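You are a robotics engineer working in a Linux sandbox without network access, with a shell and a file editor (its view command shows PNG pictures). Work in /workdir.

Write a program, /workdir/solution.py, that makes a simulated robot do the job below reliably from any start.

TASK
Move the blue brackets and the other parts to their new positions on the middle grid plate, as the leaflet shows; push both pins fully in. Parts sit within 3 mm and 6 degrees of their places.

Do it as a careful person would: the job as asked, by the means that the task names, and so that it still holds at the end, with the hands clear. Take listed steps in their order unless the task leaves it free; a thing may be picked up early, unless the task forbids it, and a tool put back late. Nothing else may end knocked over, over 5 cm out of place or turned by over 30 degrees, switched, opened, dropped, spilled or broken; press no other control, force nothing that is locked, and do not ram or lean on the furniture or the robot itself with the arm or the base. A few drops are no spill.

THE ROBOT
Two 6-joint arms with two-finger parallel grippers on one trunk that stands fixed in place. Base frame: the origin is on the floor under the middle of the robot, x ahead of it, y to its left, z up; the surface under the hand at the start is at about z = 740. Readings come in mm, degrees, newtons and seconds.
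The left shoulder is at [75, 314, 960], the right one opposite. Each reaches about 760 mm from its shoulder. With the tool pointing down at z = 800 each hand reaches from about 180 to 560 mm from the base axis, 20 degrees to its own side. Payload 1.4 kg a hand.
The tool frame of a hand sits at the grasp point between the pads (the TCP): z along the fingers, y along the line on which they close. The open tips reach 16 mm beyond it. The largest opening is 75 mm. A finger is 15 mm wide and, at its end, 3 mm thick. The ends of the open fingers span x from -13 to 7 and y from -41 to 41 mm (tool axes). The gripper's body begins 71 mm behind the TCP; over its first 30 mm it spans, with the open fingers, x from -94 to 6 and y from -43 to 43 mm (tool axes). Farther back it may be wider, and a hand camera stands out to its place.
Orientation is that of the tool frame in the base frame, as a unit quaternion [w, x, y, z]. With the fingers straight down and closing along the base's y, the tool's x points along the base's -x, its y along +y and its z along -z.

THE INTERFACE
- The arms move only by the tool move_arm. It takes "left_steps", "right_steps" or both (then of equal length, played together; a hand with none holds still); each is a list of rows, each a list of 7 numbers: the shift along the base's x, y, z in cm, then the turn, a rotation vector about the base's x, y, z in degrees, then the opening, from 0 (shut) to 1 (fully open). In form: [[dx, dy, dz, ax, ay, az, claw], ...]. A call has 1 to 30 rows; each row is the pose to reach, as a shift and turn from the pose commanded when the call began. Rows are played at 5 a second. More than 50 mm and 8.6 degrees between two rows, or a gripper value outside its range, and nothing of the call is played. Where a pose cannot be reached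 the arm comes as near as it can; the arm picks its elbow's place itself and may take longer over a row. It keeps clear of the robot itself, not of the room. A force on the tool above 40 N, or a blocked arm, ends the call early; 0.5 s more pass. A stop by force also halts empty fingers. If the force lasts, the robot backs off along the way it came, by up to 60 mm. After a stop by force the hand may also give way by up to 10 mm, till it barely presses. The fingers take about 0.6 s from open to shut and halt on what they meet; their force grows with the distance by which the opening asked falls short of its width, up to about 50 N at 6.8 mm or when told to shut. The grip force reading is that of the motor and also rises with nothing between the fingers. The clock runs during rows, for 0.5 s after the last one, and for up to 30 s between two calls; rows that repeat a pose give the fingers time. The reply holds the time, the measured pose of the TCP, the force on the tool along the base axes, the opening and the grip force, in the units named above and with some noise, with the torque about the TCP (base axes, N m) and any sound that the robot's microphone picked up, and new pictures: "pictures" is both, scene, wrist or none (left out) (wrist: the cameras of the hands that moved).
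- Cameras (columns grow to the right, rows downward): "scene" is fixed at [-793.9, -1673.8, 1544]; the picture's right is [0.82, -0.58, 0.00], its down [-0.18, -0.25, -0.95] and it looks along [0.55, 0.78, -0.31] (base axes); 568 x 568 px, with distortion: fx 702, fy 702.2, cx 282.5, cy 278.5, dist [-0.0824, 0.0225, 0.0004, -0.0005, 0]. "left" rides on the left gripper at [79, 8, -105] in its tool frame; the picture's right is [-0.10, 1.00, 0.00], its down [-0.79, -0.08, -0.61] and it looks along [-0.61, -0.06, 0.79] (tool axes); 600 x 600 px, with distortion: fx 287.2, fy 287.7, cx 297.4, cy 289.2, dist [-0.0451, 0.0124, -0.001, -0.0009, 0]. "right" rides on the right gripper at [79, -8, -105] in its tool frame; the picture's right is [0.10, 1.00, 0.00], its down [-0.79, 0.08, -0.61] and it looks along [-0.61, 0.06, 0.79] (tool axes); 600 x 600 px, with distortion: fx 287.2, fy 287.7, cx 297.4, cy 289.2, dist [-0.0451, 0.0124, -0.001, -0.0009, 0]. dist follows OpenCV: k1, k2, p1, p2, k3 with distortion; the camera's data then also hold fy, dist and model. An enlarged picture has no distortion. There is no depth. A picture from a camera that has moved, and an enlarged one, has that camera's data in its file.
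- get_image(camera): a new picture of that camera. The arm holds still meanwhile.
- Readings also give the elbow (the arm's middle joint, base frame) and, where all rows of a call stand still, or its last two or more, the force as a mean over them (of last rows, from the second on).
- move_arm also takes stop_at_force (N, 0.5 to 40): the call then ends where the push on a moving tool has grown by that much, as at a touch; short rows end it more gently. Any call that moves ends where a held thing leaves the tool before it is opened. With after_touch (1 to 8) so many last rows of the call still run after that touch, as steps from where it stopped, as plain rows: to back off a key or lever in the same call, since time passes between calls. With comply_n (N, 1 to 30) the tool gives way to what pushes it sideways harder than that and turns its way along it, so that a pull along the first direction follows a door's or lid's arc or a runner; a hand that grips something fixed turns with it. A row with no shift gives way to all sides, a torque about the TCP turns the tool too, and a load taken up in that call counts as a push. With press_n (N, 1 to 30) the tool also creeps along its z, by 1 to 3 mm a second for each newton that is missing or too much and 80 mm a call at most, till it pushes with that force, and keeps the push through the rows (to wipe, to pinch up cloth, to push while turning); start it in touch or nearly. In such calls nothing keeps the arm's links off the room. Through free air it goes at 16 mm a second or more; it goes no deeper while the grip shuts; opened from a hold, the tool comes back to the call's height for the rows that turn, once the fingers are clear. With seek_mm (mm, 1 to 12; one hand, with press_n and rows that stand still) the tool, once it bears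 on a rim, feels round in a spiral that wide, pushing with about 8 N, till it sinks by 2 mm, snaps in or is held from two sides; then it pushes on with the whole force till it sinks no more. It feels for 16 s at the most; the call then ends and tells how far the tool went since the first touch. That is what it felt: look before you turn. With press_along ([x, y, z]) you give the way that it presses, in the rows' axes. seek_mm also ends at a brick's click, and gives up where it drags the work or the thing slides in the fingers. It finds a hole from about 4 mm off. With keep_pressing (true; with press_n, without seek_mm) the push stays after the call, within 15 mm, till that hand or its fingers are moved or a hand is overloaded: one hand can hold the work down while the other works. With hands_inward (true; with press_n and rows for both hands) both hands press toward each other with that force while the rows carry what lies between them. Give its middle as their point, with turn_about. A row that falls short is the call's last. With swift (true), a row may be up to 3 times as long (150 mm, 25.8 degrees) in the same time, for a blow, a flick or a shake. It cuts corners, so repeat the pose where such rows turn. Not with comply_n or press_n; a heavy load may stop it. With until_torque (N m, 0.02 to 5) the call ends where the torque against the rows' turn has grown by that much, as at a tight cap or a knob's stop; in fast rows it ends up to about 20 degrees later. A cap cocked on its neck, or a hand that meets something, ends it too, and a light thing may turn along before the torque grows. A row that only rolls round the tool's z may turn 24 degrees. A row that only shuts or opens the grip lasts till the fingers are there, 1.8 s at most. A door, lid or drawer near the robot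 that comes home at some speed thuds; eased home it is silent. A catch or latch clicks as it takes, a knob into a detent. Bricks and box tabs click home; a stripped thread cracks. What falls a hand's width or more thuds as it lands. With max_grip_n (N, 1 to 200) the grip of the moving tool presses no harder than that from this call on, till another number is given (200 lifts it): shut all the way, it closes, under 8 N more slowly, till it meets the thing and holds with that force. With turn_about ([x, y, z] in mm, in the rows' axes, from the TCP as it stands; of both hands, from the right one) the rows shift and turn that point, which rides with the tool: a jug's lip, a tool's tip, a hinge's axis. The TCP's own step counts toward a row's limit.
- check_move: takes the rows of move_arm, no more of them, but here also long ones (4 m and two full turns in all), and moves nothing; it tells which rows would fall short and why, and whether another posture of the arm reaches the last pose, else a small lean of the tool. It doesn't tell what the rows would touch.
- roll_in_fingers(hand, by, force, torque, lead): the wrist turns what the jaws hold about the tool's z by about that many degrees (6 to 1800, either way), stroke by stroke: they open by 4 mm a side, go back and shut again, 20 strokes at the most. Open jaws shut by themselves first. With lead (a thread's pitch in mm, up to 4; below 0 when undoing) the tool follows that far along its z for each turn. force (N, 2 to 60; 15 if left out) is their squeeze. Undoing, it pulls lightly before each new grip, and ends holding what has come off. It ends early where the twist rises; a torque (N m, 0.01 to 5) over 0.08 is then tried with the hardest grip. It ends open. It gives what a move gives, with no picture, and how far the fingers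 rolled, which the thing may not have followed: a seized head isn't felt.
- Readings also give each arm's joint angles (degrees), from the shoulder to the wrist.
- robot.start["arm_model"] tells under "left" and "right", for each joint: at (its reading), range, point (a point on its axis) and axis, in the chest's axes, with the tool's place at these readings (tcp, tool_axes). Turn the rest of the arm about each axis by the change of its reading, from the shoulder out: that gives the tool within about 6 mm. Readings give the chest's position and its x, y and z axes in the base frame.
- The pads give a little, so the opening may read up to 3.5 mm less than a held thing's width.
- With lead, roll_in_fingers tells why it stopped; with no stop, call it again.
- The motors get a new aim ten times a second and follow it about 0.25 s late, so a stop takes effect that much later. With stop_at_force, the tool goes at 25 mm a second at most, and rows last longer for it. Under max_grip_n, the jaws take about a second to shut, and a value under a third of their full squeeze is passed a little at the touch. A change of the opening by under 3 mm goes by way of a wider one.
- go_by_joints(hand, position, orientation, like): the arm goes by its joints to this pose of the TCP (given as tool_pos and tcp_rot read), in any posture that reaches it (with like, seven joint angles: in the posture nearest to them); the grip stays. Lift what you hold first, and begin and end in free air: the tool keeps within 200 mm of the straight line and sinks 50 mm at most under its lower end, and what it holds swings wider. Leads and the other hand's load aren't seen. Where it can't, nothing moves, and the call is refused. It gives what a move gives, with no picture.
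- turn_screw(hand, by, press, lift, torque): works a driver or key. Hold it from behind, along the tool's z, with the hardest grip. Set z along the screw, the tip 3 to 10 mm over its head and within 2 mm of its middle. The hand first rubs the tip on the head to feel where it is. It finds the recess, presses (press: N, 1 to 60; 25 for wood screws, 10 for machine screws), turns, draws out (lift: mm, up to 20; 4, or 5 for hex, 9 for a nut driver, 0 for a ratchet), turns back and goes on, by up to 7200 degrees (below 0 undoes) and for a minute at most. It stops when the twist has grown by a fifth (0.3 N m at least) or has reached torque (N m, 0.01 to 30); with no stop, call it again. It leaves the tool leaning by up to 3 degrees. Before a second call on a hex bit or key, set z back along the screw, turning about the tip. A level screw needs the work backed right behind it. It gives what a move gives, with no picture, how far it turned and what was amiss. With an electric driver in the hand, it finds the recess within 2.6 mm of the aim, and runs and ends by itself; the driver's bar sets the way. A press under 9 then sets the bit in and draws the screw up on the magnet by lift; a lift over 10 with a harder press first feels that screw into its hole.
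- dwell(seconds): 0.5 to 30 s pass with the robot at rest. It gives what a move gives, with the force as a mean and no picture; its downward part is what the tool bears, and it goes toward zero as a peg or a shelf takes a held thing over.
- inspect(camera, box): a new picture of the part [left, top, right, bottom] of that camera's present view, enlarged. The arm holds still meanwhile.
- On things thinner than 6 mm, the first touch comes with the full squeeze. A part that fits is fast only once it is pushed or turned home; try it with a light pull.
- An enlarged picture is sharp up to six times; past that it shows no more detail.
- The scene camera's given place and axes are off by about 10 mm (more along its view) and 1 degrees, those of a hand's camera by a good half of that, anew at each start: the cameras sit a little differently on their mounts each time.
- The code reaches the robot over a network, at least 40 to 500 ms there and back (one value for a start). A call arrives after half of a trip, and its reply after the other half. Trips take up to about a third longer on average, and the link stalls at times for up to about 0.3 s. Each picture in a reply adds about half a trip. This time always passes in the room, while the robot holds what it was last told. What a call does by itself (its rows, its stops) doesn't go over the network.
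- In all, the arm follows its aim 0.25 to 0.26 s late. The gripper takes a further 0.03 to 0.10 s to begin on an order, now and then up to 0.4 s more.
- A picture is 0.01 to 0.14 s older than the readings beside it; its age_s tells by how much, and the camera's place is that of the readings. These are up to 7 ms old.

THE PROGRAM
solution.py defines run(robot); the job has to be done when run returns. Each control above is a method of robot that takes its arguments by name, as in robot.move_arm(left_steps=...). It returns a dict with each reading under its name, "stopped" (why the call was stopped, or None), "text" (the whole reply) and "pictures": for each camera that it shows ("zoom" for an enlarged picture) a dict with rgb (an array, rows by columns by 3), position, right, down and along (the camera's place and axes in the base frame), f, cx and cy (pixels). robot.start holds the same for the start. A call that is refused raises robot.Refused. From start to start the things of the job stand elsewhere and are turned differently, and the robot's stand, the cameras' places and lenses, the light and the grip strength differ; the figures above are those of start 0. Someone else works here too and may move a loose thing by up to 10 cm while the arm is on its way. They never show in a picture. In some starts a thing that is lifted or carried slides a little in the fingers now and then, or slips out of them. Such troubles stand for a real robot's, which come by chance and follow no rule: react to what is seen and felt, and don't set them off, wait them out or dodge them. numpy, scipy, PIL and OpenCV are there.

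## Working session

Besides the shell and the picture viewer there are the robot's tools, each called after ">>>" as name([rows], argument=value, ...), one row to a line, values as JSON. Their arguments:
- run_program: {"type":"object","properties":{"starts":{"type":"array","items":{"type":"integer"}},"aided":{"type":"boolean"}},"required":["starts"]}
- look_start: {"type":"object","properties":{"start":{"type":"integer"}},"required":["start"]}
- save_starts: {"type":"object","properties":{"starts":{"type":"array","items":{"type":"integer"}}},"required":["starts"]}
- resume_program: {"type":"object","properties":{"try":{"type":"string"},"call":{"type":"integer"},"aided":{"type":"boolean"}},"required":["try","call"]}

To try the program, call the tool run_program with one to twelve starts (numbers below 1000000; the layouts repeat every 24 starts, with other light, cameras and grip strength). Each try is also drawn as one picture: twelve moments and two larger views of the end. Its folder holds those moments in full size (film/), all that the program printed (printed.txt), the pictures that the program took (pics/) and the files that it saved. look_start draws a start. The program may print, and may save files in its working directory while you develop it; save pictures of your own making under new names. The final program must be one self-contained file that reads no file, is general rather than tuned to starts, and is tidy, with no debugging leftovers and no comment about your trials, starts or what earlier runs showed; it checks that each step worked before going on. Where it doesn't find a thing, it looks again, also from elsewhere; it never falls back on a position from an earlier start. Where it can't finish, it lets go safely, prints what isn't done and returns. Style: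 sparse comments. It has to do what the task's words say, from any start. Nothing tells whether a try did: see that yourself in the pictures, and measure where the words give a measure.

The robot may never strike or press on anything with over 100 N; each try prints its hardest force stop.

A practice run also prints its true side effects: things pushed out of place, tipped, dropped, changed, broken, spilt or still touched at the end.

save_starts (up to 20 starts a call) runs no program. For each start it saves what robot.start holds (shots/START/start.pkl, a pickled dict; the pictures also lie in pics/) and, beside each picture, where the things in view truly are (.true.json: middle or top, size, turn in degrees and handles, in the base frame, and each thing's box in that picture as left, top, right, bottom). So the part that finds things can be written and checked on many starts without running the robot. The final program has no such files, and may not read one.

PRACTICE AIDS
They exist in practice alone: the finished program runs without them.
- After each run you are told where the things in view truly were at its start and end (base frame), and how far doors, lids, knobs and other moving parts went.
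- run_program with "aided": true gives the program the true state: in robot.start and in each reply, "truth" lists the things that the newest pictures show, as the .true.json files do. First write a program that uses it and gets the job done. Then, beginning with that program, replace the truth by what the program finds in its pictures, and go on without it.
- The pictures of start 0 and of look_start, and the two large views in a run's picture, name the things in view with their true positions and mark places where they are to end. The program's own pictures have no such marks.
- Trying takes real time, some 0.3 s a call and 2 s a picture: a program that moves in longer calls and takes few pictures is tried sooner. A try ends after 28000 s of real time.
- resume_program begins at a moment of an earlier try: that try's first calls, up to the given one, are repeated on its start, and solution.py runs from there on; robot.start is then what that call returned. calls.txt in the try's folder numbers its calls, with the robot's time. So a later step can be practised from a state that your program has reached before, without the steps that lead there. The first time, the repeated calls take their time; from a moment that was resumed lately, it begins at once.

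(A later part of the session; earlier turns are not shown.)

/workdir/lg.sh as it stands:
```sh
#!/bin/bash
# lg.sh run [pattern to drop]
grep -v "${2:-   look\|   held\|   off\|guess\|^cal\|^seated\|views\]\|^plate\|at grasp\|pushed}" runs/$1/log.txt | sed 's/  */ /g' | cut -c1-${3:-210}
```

>>> run_program(starts=[98,101,115,116,97,114])

```text
start 98: the program ran to its end; ended at 690 s after 259 calls; force stops 0; side effects: none; picture: runs/020_start98/film.png
truly, at the start (base frame, mm): fork bracket middle [485.0, 270.0, 774.0], turned -90.0 degrees; fork bracket middle [510.0, -165.0, 774.0], turned 0.0 degrees; fork bracket middle [610.0, 345.0, 774.0], turned 0.0 degrees; riser middle [635.0, -240.0, 765.0], turned -90.0 degrees; riser middle [610.0, 245.0, 765.0], turned 0.0 degrees; rest pillar middle [485.0, -265.0, 768.0], turned -90.0 degrees; rest pillar middle [535.0, -265.0, 768.0], turned -90.0 degrees; test strip middle [707.0, 442.0, 755.0], turned -32.0 degrees; drilled link middle [515.0, -364.0, 753.0], turned 24.0 degrees; clevis pin middle [485.0, 476.0, 764.0], turned -86.0 degrees; clevis pin middle [488.0, 428.0, 764.0], turned -86.0 degrees; pin cradle middle [488.0, 452.0, 751.0], turned -86.0 degrees
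truly, at the end (base frame, mm): fork bracket middle [546.0, 140.0, 794.0], turned -90.0 degrees; fork bracket middle [546.0, -10.0, 794.0], turned 90.0 degrees; fork bracket middle [470.0, -85.0, 774.0], turned 0.0 degrees; riser middle [545.0, 140.0, 765.0], turned -90.0 degrees; riser middle [545.0, -10.0, 765.0], turned -90.0 degrees; rest pillar middle [445.0, 115.0, 768.0], turned -45.0 degrees; rest pillar middle [445.0, 15.0, 768.0], turned -44.0 degrees; test strip middle [445.0, 65.0, 781.0], turned -90.0 degrees; drilled link middle [545.0, 65.0, 802.0], turned 90.0 degrees; clevis pin middle [543.0, 140.0, 801.0], turned -90.0 degrees; clevis pin middle [542.0, -10.0, 801.0], turned -90.0 degrees; pin cradle middle [492.0, 453.0, 751.0], turned -82.0 degrees
All parts are in place and both pins are home.

start 101: the program ran to its end; ended at 1102 s after 368 calls; force stops 5, the hardest at 47 N; side effects: none; picture: runs/020_start101/film.png
truly, at the start (base frame, mm): fork bracket middle [485.0, 270.0, 774.0], turned -90.0 degrees; fork bracket middle [510.0, -165.0, 774.0], turned 0.0 degrees; fork bracket middle [610.0, 345.0, 774.0], turned 0.0 degrees; riser middle [635.0, -240.0, 765.0], turned -90.0 degrees; riser middle [610.0, 245.0, 765.0], turned 0.0 degrees; rest pillar middle [485.0, -265.0, 768.0], turned -90.0 degrees; rest pillar middle [535.0, -265.0, 768.0], turned -90.0 degrees; test strip middle [653.0, 469.0, 755.0], turned -34.0 degrees; drilled link middle [441.0, -402.0, 753.0], turned -25.0 degrees; clevis pin middle [450.0, 505.0, 764.0], turned -103.0 degrees; clevis pin middle [439.0, 458.0, 764.0], turned -103.0 degrees; pin cradle middle [446.0, 481.0, 751.0], turned -103.0 degrees; strip rest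 middle [653.0, 469.0, 746.0], turned -34.0 degrees
truly, at the end (base frame, mm): fork bracket middle [546.0, -10.0, 794.0], turned -90.0 degrees; fork bracket middle [470.0, -85.0, 774.0], turned 0.0 degrees; fork bracket middle [546.0, 140.0, 794.0], turned -90.0 degrees; riser middle [545.0, 140.0, 765.0], turned -90.0 degrees; riser middle [545.0, -10.0, 765.0], turned -90.0 degrees; rest pillar middle [445.0, 115.0, 768.0], turned -55.0 degrees; rest pillar middle [445.0, 15.0, 768.0], turned -56.0 degrees; test strip middle [445.0, 65.0, 781.0], turned 90.0 degrees; drilled link middle [545.0, 65.0, 802.0], turned 90.0 degrees; clevis pin middle [542.0, -10.0, 801.0], turned -90.0 degrees; clevis pin middle [542.0, 140.0, 801.0], turned -91.0 degrees; pin cradle middle [449.0, 481.0, 751.0], turned -99.0 degrees
Looking again, since the strip won't go into its seat.
Looking again, since the first bracket doesn't seem to sit in its place.
All parts are in place and both pins are home.

start 115: the program ran to its end; ended at 749 s after 257 calls; force stops 0; side effects: none; picture: runs/020_start115/film.png
truly, at the start (base frame, mm): fork bracket middle [485.0, 270.0, 774.0], turned -90.0 degrees; fork bracket middle [510.0, -165.0, 774.0], turned 0.0 degrees; fork bracket middle [610.0, 345.0, 774.0], turned 0.0 degrees; riser middle [635.0, -240.0, 765.0], turned -90.0 degrees; riser middle [610.0, 245.0, 765.0], turned 0.0 degrees; rest pillar middle [485.0, -265.0, 768.0], turned -90.0 degrees; rest pillar middle [535.0, -265.0, 768.0], turned -90.0 degrees; test strip middle [692.0, 465.0, 755.0], turned -32.0 degrees; drilled link middle [518.0, -356.0, 753.0], turned 16.0 degrees; clevis pin middle [422.0, 502.0, 764.0], turned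 -57.0 degrees; clevis pin middle [448.0, 462.0, 764.0], turned -57.0 degrees; pin cradle middle [436.0, 483.0, 751.0], turned -57.0 degrees
truly, at the end (base frame, mm): fork bracket middle [546.0, 140.0, 794.0], turned -90.0 degrees; fork bracket middle [546.0, -10.0, 794.0], turned 90.0 degrees; fork bracket middle [470.0, -85.0, 774.0], turned 0.0 degrees; riser middle [545.0, 140.0, 765.0], turned -90.0 degrees; riser middle [545.0, -10.0, 765.0], turned -90.0 degrees; rest pillar middle [445.0, 115.0, 768.0], turned -45.0 degrees; rest pillar middle [445.0, 15.0, 768.0], turned -60.0 degrees; test strip middle [445.0, 64.0, 781.0], turned -90.0 degrees; drilled link middle [545.0, 65.0, 802.0], turned 90.0 degrees; clevis pin middle [542.0, 140.0, 801.0], turned -90.0 degrees; clevis pin middle [542.0, -10.0, 801.0], turned -90.0 degrees; pin cradle middle [437.0, 483.0, 751.0], turned -56.0 degrees
All parts are in place and both pins are home.

start 116: the program ran to its end; ended at 1436 s after 516 calls; force stops 10, the hardest at 45 N; side effects: fx pillar1 on the floor; picture: runs/020_start116/film.png
truly, at the start (base frame, mm): fork bracket middle [485.0, 270.0, 774.0], turned -90.0 degrees; fork bracket middle [510.0, -165.0, 774.0], turned 0.0 degrees; fork bracket middle [610.0, 345.0, 774.0], turned 0.0 degrees; riser middle [635.0, -240.0, 765.0], turned -90.0 degrees; riser middle [610.0, 245.0, 765.0], turned 0.0 degrees; rest pillar middle [485.0, -265.0, 768.0], turned -90.0 degrees; rest pillar middle [535.0, -265.0, 768.0], turned -90.0 degrees; test strip middle [699.0, 455.0, 755.0], turned -28.0 degrees; drilled link middle [451.0, -388.0, 753.0], turned 8.0 degrees; clevis pin middle [468.0, 464.0, 764.0], turned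 -64.0 degrees; clevis pin middle [490.0, 421.0, 764.0], turned -64.0 degrees; pin cradle middle [480.0, 443.0, 751.0], turned -64.0 degrees
truly, at the end (base frame, mm): fork bracket middle [546.0, -10.0, 794.0], turned -90.0 degrees; fork bracket middle [470.0, -85.0, 774.0], turned 0.0 degrees; fork bracket middle [546.0, 140.0, 794.0], turned -90.0 degrees; riser middle [545.0, 140.0, 765.0], turned -90.0 degrees; riser middle [545.0, -10.0, 765.0], turned -90.0 degrees; rest pillar middle [445.0, 115.0, 768.0], turned -44.0 degrees; test strip middle [446.0, 66.0, 774.0], turned 91.0 degrees; drilled link middle [546.0, 65.0, 802.0], turned 90.0 degrees; clevis pin middle [542.0, -10.0, 801.0], turned -90.0 degrees; clevis pin middle [543.0, 140.0, 801.0], turned -90.0 degrees; pin cradle middle [480.0, 443.0, 751.0], turned -64.0 degrees
Looking again, since the strip won't go into its seat.
Looking again, since the strip doesn't seem to sit in its place.
Looking again, since the strip doesn't seem to sit in its place.
Looking again, since the strip doesn't seem to sit in its place.
Looking again, since the strip doesn't seem to sit in its place.
Looking again, since the second pillar doesn't seem to sit in its place.
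Leaving out one view, since the right hand can't reach there.
Leaving out one view, since the right hand can't reach there.
Leaving out one view, since the left hand can't reach there.
Stopped: the second pillar is nowhere to be seen.
Not done: second pillar.

start 97: the program ran to its end; ended at 948 s after 351 calls; force stops 11, the hardest at 45 N; side effects: none; picture: runs/020_start97/film.png
truly, at the start (base frame, mm): fork bracket middle [485.0, 270.0, 774.0], turned -90.0 degrees; fork bracket middle [510.0, -165.0, 774.0], turned 0.0 degrees; fork bracket middle [610.0, 345.0, 774.0], turned 0.0 degrees; riser middle [635.0, -240.0, 765.0], turned -90.0 degrees; riser middle [610.0, 245.0, 765.0], turned 0.0 degrees; rest pillar middle [485.0, -265.0, 768.0], turned -90.0 degrees; rest pillar middle [535.0, -265.0, 768.0], turned -90.0 degrees; test strip middle [693.0, 448.0, 755.0], turned 24.0 degrees; drilled link middle [471.0, -399.0, 753.0], turned 11.0 degrees; clevis pin middle [383.0, 369.0, 764.0], turned -88.0 degrees; clevis pin middle [385.0, 321.0, 764.0], turned -88.0 degrees; pin cradle middle [386.0, 345.0, 751.0], turned -88.0 degrees
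truly, at the end (base frame, mm): fork bracket middle [546.0, 140.0, 794.0], turned -90.0 degrees; fork bracket middle [546.0, -10.0, 794.0], turned 90.0 degrees; fork bracket middle [470.0, -85.0, 774.0], turned 1.0 degrees; riser middle [545.0, 140.0, 765.0], turned 90.0 degrees; riser middle [545.0, -10.0, 765.0], turned -90.0 degrees; rest pillar middle [445.0, 115.0, 768.0], turned -43.0 degrees; rest pillar middle [445.0, 15.0, 768.0], turned -48.0 degrees; test strip middle [445.0, 65.0, 781.0], turned -90.0 degrees; drilled link middle [545.0, 65.0, 802.0], turned 90.0 degrees; clevis pin middle [542.0, 140.0, 801.0], turned 91.0 degrees; clevis pin middle [541.0, -10.0, 801.0], turned -90.0 degrees; pin cradle middle [390.0, 344.0, 751.0], turned -92.0 degrees
All parts are in place and both pins are home.

start 114: the program ran to its end; ended at 1111 s after 344 calls; force stops 0; side effects: none; picture: runs/020_start114/film.png
truly, at the start (base frame, mm): fork bracket middle [485.0, 270.0, 774.0], turned -90.0 degrees; fork bracket middle [510.0, -165.0, 774.0], turned 0.0 degrees; fork bracket middle [610.0, 345.0, 774.0], turned 0.0 degrees; riser middle [635.0, -240.0, 765.0], turned -90.0 degrees; riser middle [610.0, 245.0, 765.0], turned 0.0 degrees; rest pillar middle [485.0, -265.0, 768.0], turned -90.0 degrees; rest pillar middle [535.0, -265.0, 768.0], turned -90.0 degrees; test strip middle [645.0, 491.0, 755.0], turned -22.0 degrees; drilled link middle [529.0, -400.0, 753.0], turned 1.0 degrees; clevis pin middle [390.0, 477.0, 764.0], turned -114.0 degrees; clevis pin middle [370.0, 433.0, 764.0], turned -114.0 degrees; pin cradle middle [381.0, 454.0, 751.0], turned -114.0 degrees
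truly, at the end (base frame, mm): fork bracket middle [546.0, 140.0, 794.0], turned -90.0 degrees; fork bracket middle [546.0, -10.0, 794.0], turned 90.0 degrees; fork bracket middle [470.0, -85.0, 774.0], turned 0.0 degrees; riser middle [545.0, 140.0, 765.0], turned 90.0 degrees; riser middle [545.0, -10.0, 765.0], turned -90.0 degrees; rest pillar middle [445.0, 115.0, 768.0], turned -45.0 degrees; rest pillar middle [445.0, 15.0, 768.0], turned -45.0 degrees; test strip middle [445.0, 64.0, 781.0], turned -90.0 degrees; drilled link middle [546.0, 65.0, 802.0], turned 90.0 degrees; clevis pin middle [543.0, 140.0, 801.0], turned -90.0 degrees; clevis pin middle [543.0, -10.0, 801.0], turned -90.0 degrees; pin cradle middle [398.0, 449.0, 751.0], turned -98.0 degrees
Looking again, since the link doesn't seem to sit in its place.
All parts are in place and both pins are home.
```

```bash
cd /workdir; ./lg.sh 020_start116 "   look\|guess\|^cal\|^seated\|views\]\|^plate" | sed -n '/^strip ->/,$p' | sed 's/(the readings.*//' | cut -c1-170 | head -75
```

```text
strip -> strip left c3.8 w50 at[48. 0. 6.5] from [699.9 445.1 758.3] z[ 0.6 -0.3 -0.7] tilt-0 to MEET right w50 at [-30. 0. 3.6] call 248
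 there 186 0.98 [-0.1 0. -0.2 0.1 -0.1 -0.1] [shot 104]
 at grasp [ 1.5 -0.5 0.7 0.1 -0.4 -0.3] [-3.6 -2.9 1.3]
 shut [ 0.7 -1.2 -0.7 -0.2 -0.3 -0.3] [3.9 2. 0.9] 49.3 for 50
 held strip 150 0.78 [-0.2 -0.2 0.5 -0.9 0.2 -0.7] w 49.3 F [ 1.9 1. -1.3] [shot 105]
 now c3.8 w50 at[48. 0. 6.5] from [698. 444.2 775.3] z[ 0.6 -0.3 -0.7] tilt-1 to MEET right w50 at [-30. 0. 3.6]
 held strip 149 0.98 [-0. 0. -0.1 0. -0. -0.1] w 49.3 F [ 2.3 -1.5 -1.5] [shot 106]
 offered 126 0.9 [-0.1 1.3 -0. 0.1 0. -0.2] [1.4 0.7 1. ] [ 2.1 0. -1.2] [shot 107]
 offered 144 0.94 [-0.4 0.1 -0.2 -0. -0.2 -0. ] [-1.6 0.6 0.9] [ 2.4 -0.8 -0.9] [shot 108]
 offered 163 0.95 [-0.2 0.2 0.1 0.1 0.2 -0.1] [ 0.7 -0.6 1.7] [ 2.7 -0.4 -1.3] [shot 109]
 offered 173 0.95 [-0.2 -0.1 -0.1 0.1 -0.2 -0.1] [-1.4 -1.7 -0.2] [ 2.2 -0.9 -0.5] [shot 110]
 shut [ 0.9 -0.1 -0.7 -0. -0. -0.1] [-1.4 -1. 0.2] 49.4 for 50
 held strip 164 0.99 [-0.5 0.2 -0.2 0. -0.2 -0.2] w 49.4 F [-1.4 -1. 0.2] [shot 111]
 held strip 163 0.9 [ 0.1 -0. -0.3 0. 2.5 0.1] w 49.1 F [-3.2 -8.7 29.8] [shot 112]
 off [ 9. 1.9 8.8 -0.5 -0.1 -1.3] None lag [ -3.6 -1.6 -21.2]
 !! call 273 stopped in row 6 (right hand): the force on the tool passed its limit at 45 N 
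 held strip 162 0.91 [ 0. 0.1 -0.7 -0.3 2.8 0.2] w 49.1 F [-3.5 -3.8 13.1] [shot 113]
 off [ 9.6 7.6 9.7 -0.6 -0.4 -0.9] stopped in row 6 (right hand): the force on the tool passed its limit at 45 N 
 held strip 160 0.99 [-0. -0. -0.8 -1.2 5.9 1. ] w 49.1 F [-0.4 -7.7 31.8] [shot 114]
 off [12. 18.7 8.7 -0.7 -1. -0. ] None lag [ -8.4 -15.4 -17.3]
 held strip 151 0.95 [-1.2 0.1 -1. -0.8 -1.4 0.9] w 49.0 F [-1.9 1.2 30.9] [shot 115]
 off [10.2 24.8 6.9 6.4 -2.6 2. ] None lag [-17.8 -28.9 -23.7]
 held strip 149 0.91 [ 0.1 -0. -0.2 -0.1 0.4 0.2] w 49.0 F [-0.5 1.5 34.6] [shot 116]
 off [11.5 23.9 6.7 6. -3.3 1.6] None lag [-23.6 -41.6 -31.8]
 held strip 149 0.95 [ 0. 0. -0. -0. 0.2 -0. ] w 49.0 F [-2.3 1.7 31.1] [shot 117]
 off [11.6 22.7 6.3 5.6 -2.9 1.5] None lag [-30.5 -52.3 -33.3]
 held strip 154 0.94 [-0.1 -0. 0.1 -0.1 -0.2 0.1] w 49.0 F [ 0.2 4.2 23.1] [shot 118]
 off [ 9.2 16.9 6.4 5. -1.9 1.1] None lag [-36. -60. -30.5]
 held strip 155 0.99 [-0.1 -0. -0.1 -0. -0.8 0.1] w 49.0 F [ 2.9 11.3 13.5] [shot 119]
 off [ 8.5 14.4 6.4 3.8 -3. 1.2] None lag [-39.2 -63.5 -24.8]
 held strip 158 0.98 [-0.1 -0. -0.1 0.1 -0.9 0. ] w 49.0 F [ 4.2 15.5 9.6] [shot 120]
 off [ 5.6 10.6 7.1 2.7 -2.2 1. ] None lag [-41.3 -67.1 -19.6]
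 again 12.518282923748448 -4.702184891677006
 held strip 157 1.0 [-0.2 0.1 -0. -0.2 0.4 -0.1] w 49.0 F [-3.2 5.4 34.7] [shot 121]
 off [ 7.2 13.2 6.5 4. -1.1 0.8] None lag [-40. -73.7 -35.5]
 !! call 283 stopped in row 4 (right hand): the force on the tool passed its limit at 43 N 
 held strip 147 0.97 [-0.1 0. -0.1 0.1 -0.4 -0. ] w 49.0 F [-1.4 3. 5.4] [shot 122]
 off [10.2 21.8 5.9 7.2 -1.8 1.2] stopped in row 4 (right hand): the force on the tool passed its limit at 43 N 
 held strip 145 0.92 [-0.6 -0. 0.1 0.1 -4.6 0.1] w 49.1 F [ 1.1 10.4 13.6] [shot 123]
 off [ 8.5 20.4 3.9 9.6 -1.6 0.8] None lag [-25.3 -48.4 -21.4]
 held strip 147 0.97 [-0.9 0. 0. -0.3 -5.8 0.1] w 49.1 F [ 0. 7.5 21.9] [shot 124]
 off [ 8.8 20.7 2.8 11.7 -0.5 -0.3] None lag [-29.1 -61.2 -23.6]
 held strip 96 0.96 [-0.4 0. -0.3 0.2 -6.1 -0.4] w 49.1 F [ 0.9 8. 30.9] [shot 125]
 off [10.3 20.6 2.7 11.5 -0.6 -2.8] None lag [-32.8 -70.6 -19.2]
 !! call 287 stopped in row 6 (right hand): the force on the tool passed its limit at 43 N 
 held strip 81 0.98 [-0.6 -0.1 -0.3 0.1 -5.7 -0.2] w 49.1 F [-0.8 1. 7.9] [shot 126]
 off [15.7 32.6 5.6 15. -2.3 -3.2] stopped in row 6 (right hand): the force on the tool passed its limit at 43 N 
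 held strip 76 0.86 [ 0.2 0.3 0.4 -0.6 -2.5 -0.6] w 49.4 F [ 3.7 10.9 23.4] [shot 127]
 off [12.3 21.7 1.2 6.9 -3.3 -1.5] None lag [-22.6 -44.9 -7. ]
 again 25.175466918794246 4.89948883651323
 !! call 289 stopped in row 6 (right hand): the force on the tool passed its limit at 42 N 
 held strip 69 0.99 [-1.3 -0.3 -0.7 0.7 -4.8 0.9] w 49.4 F [-1.6 2.5 30.2] [shot 128]
 off [15.1 27.6 4.6 11.5 -3.8 -1.8] None lag [-19.5 -41.2 -13.9]
 !! call 291 stopped in row 6 (right hand): the force on the tool passed its limit at 42 N 
 held strip 71 0.93 [ 0.1 0.1 0.1 -0.6 -1. -0.4] w 49.4 F [ 0.4 0.4 13.5] [shot 129]
 off [16.4 30.6 4.3 11.7 -2.7 -1.3] stopped in row 6 (right hand): the force on the tool passed its limit at 42 N 
 held strip 69 0.91 [-0. 0.1 0.2 -0.4 -1.1 -0.2] w 49.4 F [-1.4 6.1 25.2] [shot 130]
 off [15.5 32.1 3. 9.1 -3.5 -0.3] None lag [-19.1 -38.4 -6.9]
 !! call 293 stopped in row 10 (right hand): the force on the tool passed its limit at 41 N 
 held strip 69 0.9 [-0.1 0.1 0. -0.3 -1. -0. ] w 49.4 F [ 1.1 1.9 16.3] [shot 131]
 off [17.1 35.6 4. 10.5 -3.6 -0.3] stopped in row 10 (right hand): the force on the tool passed its limit at 41 N 
 held strip 70 0.96 [-0.2 0. -0. -0.1 -1.1 -0.1] w 49.4 F [ 2.7 10. 21.8] [shot 132]
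 off [15.6 30.1 2.8 8.4 -4. 0.3] None lag [-19.7 -37.9 -4.2]
 held strip 59 0.93 [-0.3 -0.2 -0.3 0.3 -2.1 0.3] w 49.6 F [ 3.3 11. 20.6] [shot 133]
 off [13.7 21.2 2. 7.1 -3.7 -0.1] None lag [-26.6 -46.1 0.5]
 held strip 55 0.93 [-0.2 0.1 0. -0. -1.3 -0.2] w 49.6 F [ 6. 15.8 21.6] [shot 134]
 off [13.1 20.6 1.5 6.6 -3.5 0.2] None lag [-33.7 -55.7 6. ]
 again 24.807827530942205 4.202034267322235
 !! call 298 stopped in row 4 (right hand): the force on the tool passed its limit at 44 N 
 held strip 56 0.95 [-0.1 -0.1 0.1 0. -0.6 0.2] w 49.6 F [ 1.5 4.5 17. ] [shot 135]
 off [14.7 23.1 2. 7.1 -3.8 -0.4] stopped in row 4 (right hand): the force on the tool passed its limit at 44 N 
 held strip 53 0.94 [-0.2 -0.1 -0.1 -0.1 -0.5 0.3] w 49.5 F [-0.7 7.4 26.5] [shot 136]
 off [10.5 15.9 -8.5 5.1 -3. -0.5] None lag [-24.8 -40.2 -3.3]
 held strip 57 0.96 [-0. -0. -0.2 0.1 -0.9 -0. ] w 49.5 F [-0.2 8.7 29.8] [shot 137]
 off [13.8 22.9 2.6 7.3 -4.7 0. ] None lag [-30.9 -48.7 -2.6]
```

```bash
cd /workdir; ./lg.sh 020_start101 "   look\|guess\|^cal\|^seated\|views\]\|^plate" | sed -n '/^strip ->/,$p' | sed 's/(the readings.*//' | cut -c1-170 | head -40; echo; ./lg.sh 020_start97 | sed 's/(the readings.*//' | grep -v "there\|shut\|kept" | cut -c1-170 | sed -n '9,$p'
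```

```text
strip -> strip left c3.8 w50 at[48. 0. 6.5] from [662.3 460.1 758.1] z[ 0.6 -0.4 -0.7] tilt-0 to MEET right w50 at [-30. 0. 3.6] call 232
 there 186 1.0 [-0.9 1.3 0.1 0.1 0. -0. ] [shot 107]
 at grasp [ 0.3 -0.1 0.2 0.2 -0.2 -0.1] [-3.7 -1.7 0.8]
 shut [ 1.4 -0.3 0.5 0.4 -0.4 -0.3] [-4.1 -2. -0.2] 49.6 for 50
 held strip 146 0.97 [-1.1 -0.1 -0.1 0. -0. -0.1] w 49.6 F [-0.1 0.5 -2. ] [shot 108]
 now c3.8 w50 at[48. 0. 6.5] from [661. 459.9 776.4] z[ 0.6 -0.4 -0.7] tilt-0 to MEET right w50 at [-30. 0. 3.6]
 held strip 146 0.95 [ 0.8 0.2 -0.6 0.3 -0.2 -1.6] w 49.6 F [ 3.3 -0.6 -1.4] [shot 109]
 offered 125 0.92 [-0.5 0.3 -0.1 0.1 -1.4 -1.1] [ 2.1 -0.1 1.2] [ 1.3 -1.1 -0.1] [shot 110]
 offered 140 0.94 [-0.3 0.2 0.2 -0.1 0.1 0. ] [1. 1.1 0.7] [ 2. -1.5 -0.9] [shot 111]
 offered 156 0.96 [ 0. 0.1 0.1 0.1 -0.1 0. ] [ 0.1 -0.8 1.6] [ 1.5 0. -2.1] [shot 112]
 offered 166 0.98 [-0.4 -0. 0.2 0. 0. 0.1] [-0.1 -1.2 2.2] [ 1.6 -0.7 0. ] [shot 113]
 shut [-0.1 0. -0.3 0.1 -0.1 -0.1] [-2. -0.3 1. ] 49.5 for 50
 held strip 163 0.98 [-0.1 0. -0.7 0. 0.1 0.1] w 49.5 F [-2. -0.3 1. ] [shot 114]
 held strip 162 0.98 [-0.1 -0. -0.1 0.2 -0.1 0. ] w 49.5 F [ -5.4 -11.4 34. ] [shot 115]
 off [ 6.5 -4.5 10.4 1.4 0.1 -1.8] None lag [ 0.4 3.5 -21.8]
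 !! call 252 stopped in row 5 (right hand): the force on the tool passed its limit at 42 N 
 held strip 158 0.99 [-0. -0. -0.2 0.1 2.5 -0. ] w 49.4 F [-2.1 -2.7 14.2] [shot 116]
 off [ 8.6 2.7 9.4 -0.6 -0.4 -1.4] stopped in row 5 (right hand): the force on the tool passed its limit at 42 N 
 !! call 253 stopped in row 12 (right hand): the force on the tool passed its limit at 42 N 
 held strip 157 0.98 [ 0.1 0. -0.5 -0.2 3.6 -0.1] w 49.4 F [-0.3 -2.8 14.9] [shot 117]
 off [ 9.3 8.5 9.4 -0.6 -0.6 -0.8] stopped in row 12 (right hand): the force on the tool passed its limit at 42 N 
 held strip 156 0.97 [ 0.1 -0. -0.5 -0.2 4.8 0.2] w 49.4 F [-1.8 -8.3 30.5] [shot 118]
 off [ 9.3 12.9 9.1 -0.7 -0.8 -0.1] None lag [ -5.6 -9.9 -14.5]
 held strip 61 0.66 [-7.7 1. 2.3 5.6 11.4 2.6] w 49.4 F [-2.2 -9.6 35.8] [shot 119]
 off [11.4 27.6 11.1 -4.5 -4.4 -4.6] None lag [-12.3 -23.9 -26.8]
 !! call 256 stopped in row 5 (right hand): the force on the tool passed its limit at 47 N 
 held strip 131 0.31 [ 2.9 1.1 2.7 -1.9 5. -1.4] w 49.4 F [-4.8 -1.5 15.8] [shot 120]
 off [15.9 27.5 4.6 -5.7 -5.6 -5.3] stopped in row 5 (right hand): the force on the tool passed its limit at 47 N 
 !! call 257 stopped in row 11 (right hand): the force on the tool passed its limit at 42 N 
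 held strip 110 0.55 [ 4. -0.1 1.5 0.4 4.6 0.9] w 49.4 F [-4.4 -0.3 13.5] [shot 121]
 off [14.6 23.4 8. -7.3 -2.7 -5.6] stopped in row 11 (right hand): the force on the tool passed its limit at 42 N 
 !! call 258 stopped in row 9 (right hand): the force on the tool passed its limit at 44 N 
 held strip 63 0.95 [ 3.5 -0.2 6.1 -3. -6.5 0. ] w 49.4 F [-3.4 1.1 13.1] [shot 122]
 off [11.8 24.3 20.1 3.5 1.4 -2.7] stopped in row 9 (right hand): the force on the tool passed its limit at 44 N 
 held strip 150 0.38 [ 0.4 0.3 1.2 -0.6 2. -0.1] w 49.4 F [-7.3 10.2 27.7] [shot 123]
 off [ 1.9 19.8 18.5 3.2 -0.8 0.3] None lag [ -2.3 -16.5 -15.1]
 again 20.035781611726062 -15.670905023841328
 held strip 0 0.0 [0. 0. 0. 0. 0. 0.] w 49.4 F [-1.7 -7.9 26.6] [shot 124]
 off [-0.1 17. 1.2 7.2 -0.2 2.7] None lag [ -4.4 -26.3 -29.3]
 held strip 0 0.0 [0. 0. 0. 0. 0. 0.] w 49.4 F [-2.6 -5.4 25.9] [shot 125]

sightings first pin [(0.05, array([366.8, 312.1, 765.8])), (0.3, array([419.5, 156. , 767.9])), (0.46, array([363.7, 361.1, 770.6])), (0.56, array([379.2, 356.8, 770.3]))
 flat 0.08 [454.9 262. 766.5] [-0.1 -1. -0.1] [-0. -0.1 1. ]
 flat 0.13 [419.8 145.1 766.5] [ 0. -1. -0.1] [ 0. -0.1 1. ]
 flat 0.12 [419.8 137.1 766.5] [-0.1 1. -0.1] [-0. 0.1 1. ]
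sightings second pin [(0.3, array([419.5, 156. , 767.9])), (0.46, array([363.7, 361.1, 770.6])), (0.56, array([379.2, 356.8, 770.3])), (0.6, array([420.4, 126.2, 767.9]))
 flat 0.16 [417.8 143.1 766.5] [ 0. -1. -0.1] [ 0. -0.1 1. ]
 flat 0.14 [417.8 145.1 766.5] [-0.1 1. -0.1] [-0. 0.1 1. ]
yellow riser -> yellow riser left c1.9 w28 at[-12. 0. 13.8] from [602.7 239.3 760. ] z[ 0.7 0. -0.7] tilt0 to [542.1 -16.9 760. ] call 48
 confirm yellow riser 297 1.0 [ 0.3 0.1 0.3 -0.1 -0.3 -0. ]
red riser -> red riser right c4.2 w28 at[ 2. -0.8 15. ] from [ 636.1 -245.7 760. ] z[ 0.3 0.7 -0.7] tilt-11 to [440.4 81.3 760. ] call 61
 confirm red riser 298 0.99 [-0. 0.3 0.3 0.1 -0.4 -0.5]
red riser -> red riser left c0.2 w28 at[ 0. 0. 11.6] from [440.4 81.3 760. ] z[-0. 0.1 -1. ] tilt0 to [539.5 133.1 760. ] call 76
 confirm red riser 296 1.0 [ 0.4 0.6 0.1 0.1 -0.1 -0.2]
first bracket -> first bracket right c1.7 w28 at[ 0. 0. 15.8] from [ 509.8 -172.9 760. ] z[ 0.7 0. -0.7] tilt0 to [542.1 -16.9 780. ] call 91
 confirm first bracket 435 0.98 [ 0.2 -0.1 0.3 -0.1 0.2 -0.3]
second bracket -> second bracket left c0.2 w28 at[ 0. 0. 13.6] from [477.3 262.2 760. ] z[ 0. -0.1 -1. ] tilt0 to [539.5 133.1 780. ] call 105
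 confirm second bracket 434 0.95 [ 0.4 1. -0.1 0.1 0.2 0. ]
link -> link right c0.4 w12 at[ 0. 0. 17.2] from [ 474.9 -407.9 739.5] z[ 0.4 0.1 -0.9] tilt-1 to [467. -8.2 760. ] call 121
link -> link left c1.3 w12 at[ 0. 0. 17.8] from [467. -8.2 760. ] z[ 0. -0.6 -0.8] tilt0 to [540.8 58.1 789. ] call 141
 confirm link 301 0.99 [ 0.1 -0.2 0.2 0.1 -0.6 -0.1]
first pin -> first pin left c2.9 w8 at[22. 0. -3.] from [365.6 310.9 761. ] z[ 0.3 -0. -1. ] tilt-3 to MEET right w16 at [-12.5 3.2 -0. ] call 162
 now c2.9 w8 at[22. 0. -3.] from [364.5 310.7 779.4] z[ 0.3 -0. -0.9] tilt-3 to MEET right w16 at [-12.5 3.2 -0. ]
 confirm first pin 104 1.0 [-0.1 -0.1 -0. -0. 0. 0. ]
second pin -> second pin left c2.9 w8 at[22. 0. -3.] from [363.4 358.9 760.8] z[ 0.3 0.1 -1. ] tilt2 to MEET right w16 at [-12.5 3.4 -0. ] call 199
 now c2.9 w8 at[22. 0. -3.] from [360.8 359.1 772.8] z[ 0.3 0. -0.9] tilt2 to MEET right w16 at [-12.5 3.4 -0. ]
 confirm second pin 105 1.0 [ 0.4 0.4 -0.2 -0. 0.1 -0.3]
third bracket -> third bracket left c0.9 w28 at[ 0. 0. 15.6] from [601.1 339.3 760. ] z[ 0.6 0. -0.8] tilt0 to [468.5 -93.2 760. ] call 242
 confirm third bracket 410 0.98 [ 0.2 0. 0.6 -0.1 0.3 0.3]
first pillar -> first pillar right c0.6 w20 at[ 0. 0. 11.9] from [ 486.6 -273.3 760. ] z[ 0.5 0. -0.9] tilt0 to [440. 106.3 760. ] call 257
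 confirm first pillar 149 0.97 [-0.2 0.3 0.1 0.1 0.1 0. ]
second pillar -> second pillar right c0.2 w20 at[ 0. 0. 11.4] from [ 536.6 -272.5 760. ] z[ 0.3 0. -0.9] tilt0 to [441.7 6.3 760. ] call 271
 confirm second pillar 151 0.97 [-0.1 0.1 0.2 -0.1 0.1 0.1]
strip -> strip left c3.8 w50 at[50.1 0. 4.4] from [682.4 444.6 758.7] z[ 0.6 0.3 -0.7] tilt0 to MEET right w50 at [-30. 0. 3.6] call 287
 now c3.8 w50 at[50.1 0. 4.4] from [682.3 440.3 772.4] z[ 0.6 0.3 -0.7] tilt-0 to MEET right w50 at [-30. 0. 3.8]
 !! call 310 stopped in row 3 (right hand): the force on the tool passed its limit at 43 N 
 !! call 311 stopped in row 11 (right hand): the force on the tool passed its limit at 41 N 
 !! call 312 stopped in row 10 (right hand): the force on the tool passed its limit at 41 N 
 !! call 314 stopped in row 2 (right hand): the force on the tool passed its limit at 42 N 
 again 5.05838773104869 -8.942681810168892
 !! call 318 stopped in row 6 (right hand): the force on the tool passed its limit at 45 N 
 !! call 319 stopped in row 11 (right hand): the force on the tool passed its limit at 40 N 
 !! call 321 stopped in row 3 (right hand): the force on the tool passed its limit at 41 N 
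 !! call 323 stopped in row 3 (right hand): the force on the tool passed its limit at 45 N 
 again 6.354753263745041 -8.83412823128117
 !! call 327 stopped in row 6 (right hand): the force on the tool passed its limit at 43 N 
 !! call 329 stopped in row 2 (right hand): the force on the tool passed its limit at 45 N 
 !! call 331 stopped in row 4 (right hand): the force on the tool passed its limit at 44 N 
 again 4.842109618371935 -5.110592386161329
 confirm strip 271 1.0 [ 0.5 -0.1 0.1 -0. 0.3 -0.1]
review yellow riser [(78, 0.94), (70, 0.97)]
review red riser [(61, 1.0), (44, 1.0)]
review first bracket [(156, 0.96), (199, 0.98)]
review second bracket [(120, 0.97), (82, 0.8)]
review link [(263, 0.94), (215, 0.96)]
review first pin [(45, 0.96), (61, 0.98)]
review second pin [(40, 0.97), (37, 0.59)]
review third bracket [(221, 0.95), (0, 0.0)]
review first pillar [(11, 0.0), (9, 0.0)]
 confirm first pillar 17 0.88 [ 0.7 0.2 0.6 -0.1 0.2 -0. ]
review second pillar [(11, 0.0), (23, 1.0)]
review strip [(269, 0.97), (237, 0.97)] [shot 165]
```

```bash
cd /workdir; ./lg.sh 020_start114 "   look\|guess\|^cal\|^seated\|views\]\|^plate\|flat" | sed -n '/^link ->/,/^third bracket/p' | sed 's/(the readings.*//' | cut -c1-170 | grep -v "pushed" | head -120
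```

```text
link -> link right c3.0 w12 at[-24. 0. 17.8] from [ 519.5 -402.2 739.9] z[ 0.8 -0. -0.6] tilt0 to [553.2 62.1 789. ] call 155
 there 233 0.98 [ 0.2 -1. 0.3 -0.1 -0.2 -0.1] [shot 42]
 at grasp [ 0.4 0.5 0.1 -0. 0.1 -0. ] [-0.4 1. 0.7]
 shut [ 0.7 0.3 0.4 -0.1 -0.1 -0. ] [-0.5 -0.2 0.5] 11.9 for 12
 held link 126 1.0 [ 1.1 0.4 -0.1 -0.2 1.5 -0.4] w 11.9 F [ 2.4 -0.6 -0.9] [shot 43]
 held link 126 0.96 [ 0.2 -0.1 -0.3 -0.2 -0. 0.1] w 11.9 F [ 0.7 0.5 -0.3] [shot 44]
 off [-0.3 -6.7 38.5 -1.9 0.6 -0.7] None lag [0.7 2.5 1. ]
 held link 127 0.91 [ 0.1 -0.1 0. -0. 0.1 0. ] w 11.9 F [ 3.4 0.2 -0.3] [shot 45]
 off [-0.1 -2.7 27.5 -0.7 -0.1 -0.1] None lag [0.7 3.7 2.8]
 held link 126 0.97 [-0. 0.1 -0.1 -0.1 -0.1 -0.1] w 11.9 F [-2.2 -1. -1.9] [shot 46]
 off [-0.2 -1.5 29. -0.2 -0.2 0.1] None lag [0.6 4.6 3.8]
 held link 114 0.87 [ 0.1 0. 0.2 0.1 0.2 -0. ] w 11.9 F [ 4.3 0.2 -0.8] [shot 47]
 off [ 0.5 0.5 23.9 -0.2 -0.3 0.2] None lag [0.7 2.5 1.7]
 held link 74 0.99 [-0.7 0.2 -0.4 -0.2 -0.7 0.1] w 11.9 F [-0.1 -1.2 -0.6] [shot 48]
 off [-0.1 1.3 17.2 0.7 0.1 0.1] None lag [0.4 2.4 1.1]
 held link 79 0.95 [-0.4 -0.1 -0.1 0.1 -0.3 -0. ] w 11.9 F [ 3.1 1.4 -1.7] [shot 49]
 off [-0.9 1.2 8.4 0.9 0.3 0.1] None lag [1. 2.4 1.5]
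 held link 78 0.87 [-1. 0.9 0.3 0. -0.4 0.4] w 11.9 F [ 3.3 1.4 -1.7] [shot 50]
 off [-1.2 1.9 6. 0.9 0.5 -0.3] None lag [1.4 1. 0.5]
 held link 51 0.98 [-0.7 -0.2 0.9 -0.3 -0.1 -0.4] w 11.9 F [-5. -2.5 -1. ] [shot 51]
 off [-0.2 2.2 4.3 0.3 0.2 0.6] None lag [1.2 0.9 1.2]
 held link 60 0.92 [ 0.1 -0.4 0.2 0.8 0.2 -0.8] w 11.9 F [ 3. 1.4 -2.6] [shot 52]
 off [-0.7 1.2 0.3 -0. -1. 0.4] None lag [1. 1.5 3.6]
 held link 66 0.92 [-0.5 0.6 0.1 -0.5 -0.2 0.4] w 11.9 F [-3.1 -1.2 -2.3] [shot 53]
 off [-0.8 2. 3.9 0.3 -0.3 0.3] None lag [0.6 1.5 2.6]
 again 2.305104172198246 4.327649807902958
 held link 112 0.98 [ 0.6 -1. 0.4 0.6 0.6 0. ] w 11.9 F [ 3.2 1.8 -1.9] [shot 54]
 off [ 0. -0.1 29.8 -0.6 -0.1 -0.4] None lag [1.2 1.2 3.6]
 held link 112 0.98 [ 0.1 0. -0.1 0.1 0.1 -0.1] w 11.9 F [ 1.4 0.7 -0.7] [shot 55]
 off [-0.1 -1.7 25.7 -0.8 -0.3 -0.5] None lag [1.6 2.6 1.4]
 held link 78 0.91 [-0.3 0.3 -0.1 0. -0.2 0.2] w 11.9 F [-2.5 -1.3 -0.1] [shot 56]
 off [ 0.3 -1.3 17.2 -0.2 -0.1 -0.6] None lag [1.6 2.7 1. ]
 held link 54 0.96 [-0.1 -0.1 -0. -0.2 -0.1 0.2] w 11.9 F [-3.8 -1. -0.2] [shot 57]
 off [ 0.3 -0.6 9. 0.2 0.5 -0.1] None lag [1.2 3. 2. ]
 held link 51 1.0 [-0.1 -0. -0.1 -0.1 -0.1 0.2] w 11.9 F [-7.5 -3.2 -1.6] [shot 58]
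 off [ 0.6 -0.4 5. 0.4 0.6 -0.1] None lag [0.8 2.6 1.6]
 held link 69 0.86 [-0.1 0.3 0.2 -0.5 -0. 0.2] w 11.9 F [ 5.4 1.3 -2.1] [shot 59]
 off [-1.5 -1.4 0.6 0.2 1. 0.3] None lag [2.5 2.8 5.1]
 held link 49 1.0 [ 0.2 0.1 0.1 0. 0.2 -0.2] w 11.9 F [ 5. 1.2 -1.4] [shot 60]
 off [ 0.1 -0.6 1.1 -0.3 -0.2 0.1] None lag [1.9 2.5 5. ]
 confirm link 298 0.99 [ 0.6 -3.9 0.4 0. -0.6 0. ]
 [kept 26 confirm] [shot 61]
 confirm link 304 1.0 [ 0.4 -3.9 0. 0.2 -0.3 0. ]
 [kept 27 confirm] [shot 62]
TROUBLE the link doesn't seem to sit in its place 188
 [kept 28 study]
link -> link left c1.2 w12 at[12. 0. 16.9] from [553.8 58.1 789.5] z[-0. -0.3 -0.9] tilt-1 to [553.2 62.1 789. ] call 197
 there 215 0.94 [-0. -0.7 0.2 0.9 0.5 -0.1] [shot 64]
 at grasp [ 0.6 -0.8 0.5 -0. -0.2 0.2] [-2. 0.7 -0.8]
 shut [ 0.9 -0.3 0.9 0.3 -0. 0.3] [-5. 1.6 0.1] 11.9 for 12
 held link 152 0.93 [-1.3 0. -0.4 -0.4 0.5 -0. ] w 11.9 F [ 1.1 0.1 -2.8] [shot 65]
 held link 151 0.93 [-0.2 -0.1 0.4 -0.3 0.4 0. ] w 11.9 F [ 3.7 -0.9 -2.4] [shot 66]
 held link 152 0.94 [ 0.1 -0. 0.5 -0.1 -0.2 0. ] w 11.9 F [-1. 0.2 -2. ] [shot 67]
 held link 150 0.95 [-0.1 -0. 0.4 -0.1 0.3 -0.1] w 11.9 F [ 5. -1.6 -1.2] [shot 68]
 off [-3.1 -0.1 38.3 0.2 1. -0.1] None lag [ 2.1 -0.7 3. ]
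 held link 150 0.92 [-0. -0. 0.4 0.1 0.1 0. ] w 11.9 F [-2.9 1. -0.8] [shot 69]
 off [-0.5 0.8 33.8 -0.2 -0.1 0. ] None lag [ 2. -1.4 -0.3]
 held link 150 0.95 [-0.1 -0.1 0.3 -0. 0.2 0. ] w 11.9 F [-0.6 0.7 0.8] [shot 70]
 off [ 1.2 0.4 24.4 -0.4 -0.2 -0. ] None lag [ 1.1 -1. -0.5]
 held link 150 0.96 [ 0.3 0.1 -0.1 0.2 0.5 -0. ] w 11.9 F [ 0.5 0.5 -0.2] [shot 71]
 off [ 1. 1.8 14.4 -0.4 -0.7 0.1] None lag [ 1.6 -1.5 0.4]
 held link 150 0.96 [ 0.2 0. -0.2 0.2 -0.2 0. ] w 11.9 F [-3.8 1.5 -1. ] [shot 72]
 off [ 1.2 0.6 7.3 0.3 -0.7 -0.1] None lag [ 0.4 -1.5 0.5]
 held link 150 0.91 [ 0.3 -0. -0.2 0.2 -0.5 0.1] w 11.9 F [-5.8 1.3 -2.2] [shot 73]
 off [ 1.3 0.5 2.1 1. -0.3 -0.1] None lag [-0.6 -2.9 1.7]
 confirm link 301 0.98 [ 1.2 1. 0.4 -0. -0.6 -0. ]
 [kept 29 confirm] [shot 74]
second pin -> first pin left c0.4 w16 at[-12.5 0. 3.2] from [382.5 442.3 761.3] z[ 0.6 -0.3 -0.7] tilt3 to [536.4 -12.3 802. ] call 217
 there 89 0.92 [-0.1 -0.4 -0.9 -0.4 -1. -0. ] [shot 75]
 at grasp [-0.5 -0.2 0.6 0.3 -0.4 -0.2] [-0.5 0.5 3.2]
 shut [-0.2 -0.5 0. 0.1 -0.4 -0.3] [-2.5 -1.1 3.3] 14.4 for 16
 held second pin 33 0.94 [-0.1 -0.2 1.4 0.2 1.6 0.1] w 14.4 F [-0.3 0.3 -1.2] [shot 76]
 held second pin 35 1.0 [-0.2 -0.1 0.7 -0.1 -1.8 -0.2] w 14.3 F [0.1 0. 1.3] [shot 77]
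 off [-51. 5.4 0.2 0.3 -1.9 -0.1] None lag [ 1.2 -1.1 -1. ]
 held second pin 35 0.97 [-0.2 -0.1 0.2 0.2 1.1 0.1] w 14.3 F [-2.8 1.7 -0.3] [shot 78]
 off [-40.2 -0.4 -0.2 0.1 0.2 -0.4] None lag [-0.6 -0.8 -0.9]
 held second pin 36 0.97 [-0. -0. 0. -0.1 -0.4 -0.1] w 14.3 F [ 2.2 -2.1 -0.6] [shot 79]
 off [-42.2 1.9 -3.5 0.4 0.3 0.2] None lag [ 1.1 -0.6 1.9]
 held second pin 36 0.92 [-0. -0. -0. 0. 0.2 0. ] w 14.3 F [-1.6 0. -1.5] [shot 80]
 off [-40.1 0.4 -0.8 0.1 0.3 0. ] None lag [-0.5 -0. 1.4]
 held second pin 28 1.0 [-0.1 -0. 0.1 -0.1 -0.3 -0. ] w 14.3 F [-3.5 1.9 -0.8] [shot 81]
 off [-32.7 1.1 1.9 0. -0.2 0.5] None lag [-0.8 -0.3 -0.4]
 held second pin 22 1.0 [-0. -0. 0.1 -0. 0. 0. ] w 14.3 F [-1.6 0.2 -0.7] [shot 82]
 off [-28.5 1.1 -0.3 -0.4 0.2 0. ] None lag [ 2. -1.3 0.2]
 held second pin 16 1.0 [-0.1 -0. 0.1 -0. 0.1 0.1] w 14.3 F [-4.1 3.1 0.1] [shot 83]
 off [-19.5 0.1 -0.4 -0.1 0.2 -0. ] None lag [ 2.9 -0.4 0.7]
 held second pin 13 1.0 [-0. 0. 0.1 0. 0. 0.1] w 14.3 F [-4. 1.8 -1. ] [shot 84]
 off [-9.9 -0. -0.6 -0.1 0. 0. ] None lag [ 1.8 -1.1 1.1]
 held second pin 13 0.77 [-0.3 -0. -0. 0. 0.1 -0. ] w 14.3 F [-4.1 2.5 -1.4] [shot 85]
 off [-1.8 -0.3 -0.4 -0.1 0.1 0.1] None lag [ 2.2 -0.5 0.9]
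 confirm second pin 105 1.0 [ 0.5 0.2 -0.2 0. 0. -0.1]
 [kept 30 confirm] [shot 86]
first pin -> second pin left c0.4 w16 at[-12.5 0. 3.2] from [403.3 485.5 761.9] z[ 0.6 -0.4 -0.7] tilt-4 to [542.1 137.6 802. ] call 242
 there 88 0.97 [-2.5 -1.7 -1.9 0.1 0.8 2.4] [shot 87]
 at grasp [ 1.2 0.2 0.7 0.1 -0.3 -0. ] [-1.1 1. 5.6]
 shut [ 1.5 0.5 -0.2 0.3 -0.1 0.1] [-0.9 -1.2 1.7] 14.6 for 16
 held first pin 46 0.98 [-0.5 -0.1 1.2 -0. -0.9 -0. ] w 14.6 F [ 0.1 -0.2 -1.4] [shot 88]
 held first pin 34 1.0 [-0.3 -0.2 0.8 0.1 -0.1 -0.1] w 14.5 F [ 1.1 -0.2 1.5] [shot 89]
 off [-51.1 3.3 -0.3 0.1 -0.1 -0.4] None lag [ 0.8 -0.3 -0.4]
 held first pin 37 1.0 [-0.2 0. 0.5 0.1 -0.5 0.1] w 14.5 F [-2.7 0.9 -0.1] [shot 90]
 off [-40.4 -1.2 0.5 -0.2 -1. -0.5] None lag [-0.4 0.1 -0.4]
 held first pin 37 1.0 [-0.1 0. 0.3 0.1 0. 0.1] w 14.5 F [-3. 0.6 0.4] [shot 91]
 off [-39.9 2.6 1.1 0.1 -0.2 -0.1] None lag [-0.8 -1. -1.5]
 held first pin 31 0.97 [-0. 0. 0.1 -0.1 -0.2 -0. ] w 14.5 F [-3.4 0.8 0.1] [shot 92]
 off [-33.2 1.5 0.2 0.2 -0.4 0.2] None lag [-0.7 -0.7 -1.1]
 held first pin 22 0.95 [-0.4 -0.1 0.3 -0.1 0.1 0. ] w 14.5 F [-2.7 1.3 0.1] [shot 93]
 off [-26.6 0.6 -0.2 0.2 -0.1 0.4] None lag [ 0.6 -0.5 -0.8]
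 held first pin 15 1.0 [-0.1 -0. 0.2 0.1 0.1 0. ] w 14.5 F [-3. 0.4 0. ] [shot 94]
 off [-16.4 0.1 -0.4 -0.2 0.2 0.2] None lag [-0.8 -0.4 -0.6]
 held first pin 13 1.0 [-0.1 0.2 0.2 0. 0.1 0. ] w 14.5 F [-3.9 0.4 -1.4] [shot 95]
 off [-9.5 0.4 -0.7 -0.1 0.7 0.1] None lag [ 0.8 -0.8 -0.5]
 held first pin 12 1.0 [-0.2 0. 0.3 0. 0.3 -0. ] w 14.5 F [ 1.7 -0.6 -0.2] [shot 96]
 off [-2.3 0.2 -1.2 0. 0.8 -0.2] None lag [ 2.1 -1.1 0. ]
 confirm first pin 104 1.0 [ 0.5 0.2 -0.1 0. 0.1 -0.1]
 [kept 31 confirm] [shot 97]
third bracket -> third bracket left c0.9 w28 at[ 0. 0. 15.6] from [628.9 339.6 760. ] z[ 0.6 -0. -0.8] tilt0 to [472.6 -84.9 760. ] call 267
```

```bash
cd /workdir; cat mm.py; python3 mm.py 020_start114 2 660 75 76 87 88
```

```text
import sys,cv2,numpy as np
# mm.py run cols size n1 n2 ...  (crop centre part of the shots)
run,cols,size=sys.argv[1],int(sys.argv[2]),int(sys.argv[3]);ims=[]
for n in sys.argv[4:]:
    full=n.endswith('f');im=cv2.imread(f'runs/{run}/s{int(n.rstrip("f")):03d}.jpg')
    if not full: im=im[200:760,150:750]
    ims.append(cv2.resize(im,(size,size*560//600),interpolation=cv2.INTER_AREA))
while len(ims)%cols: ims.append(0*ims[0])
cv2.imwrite('o.png',np.vstack([np.hstack(ims[k:k+cols]) for k in range(0,len(ims),cols)]))
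```

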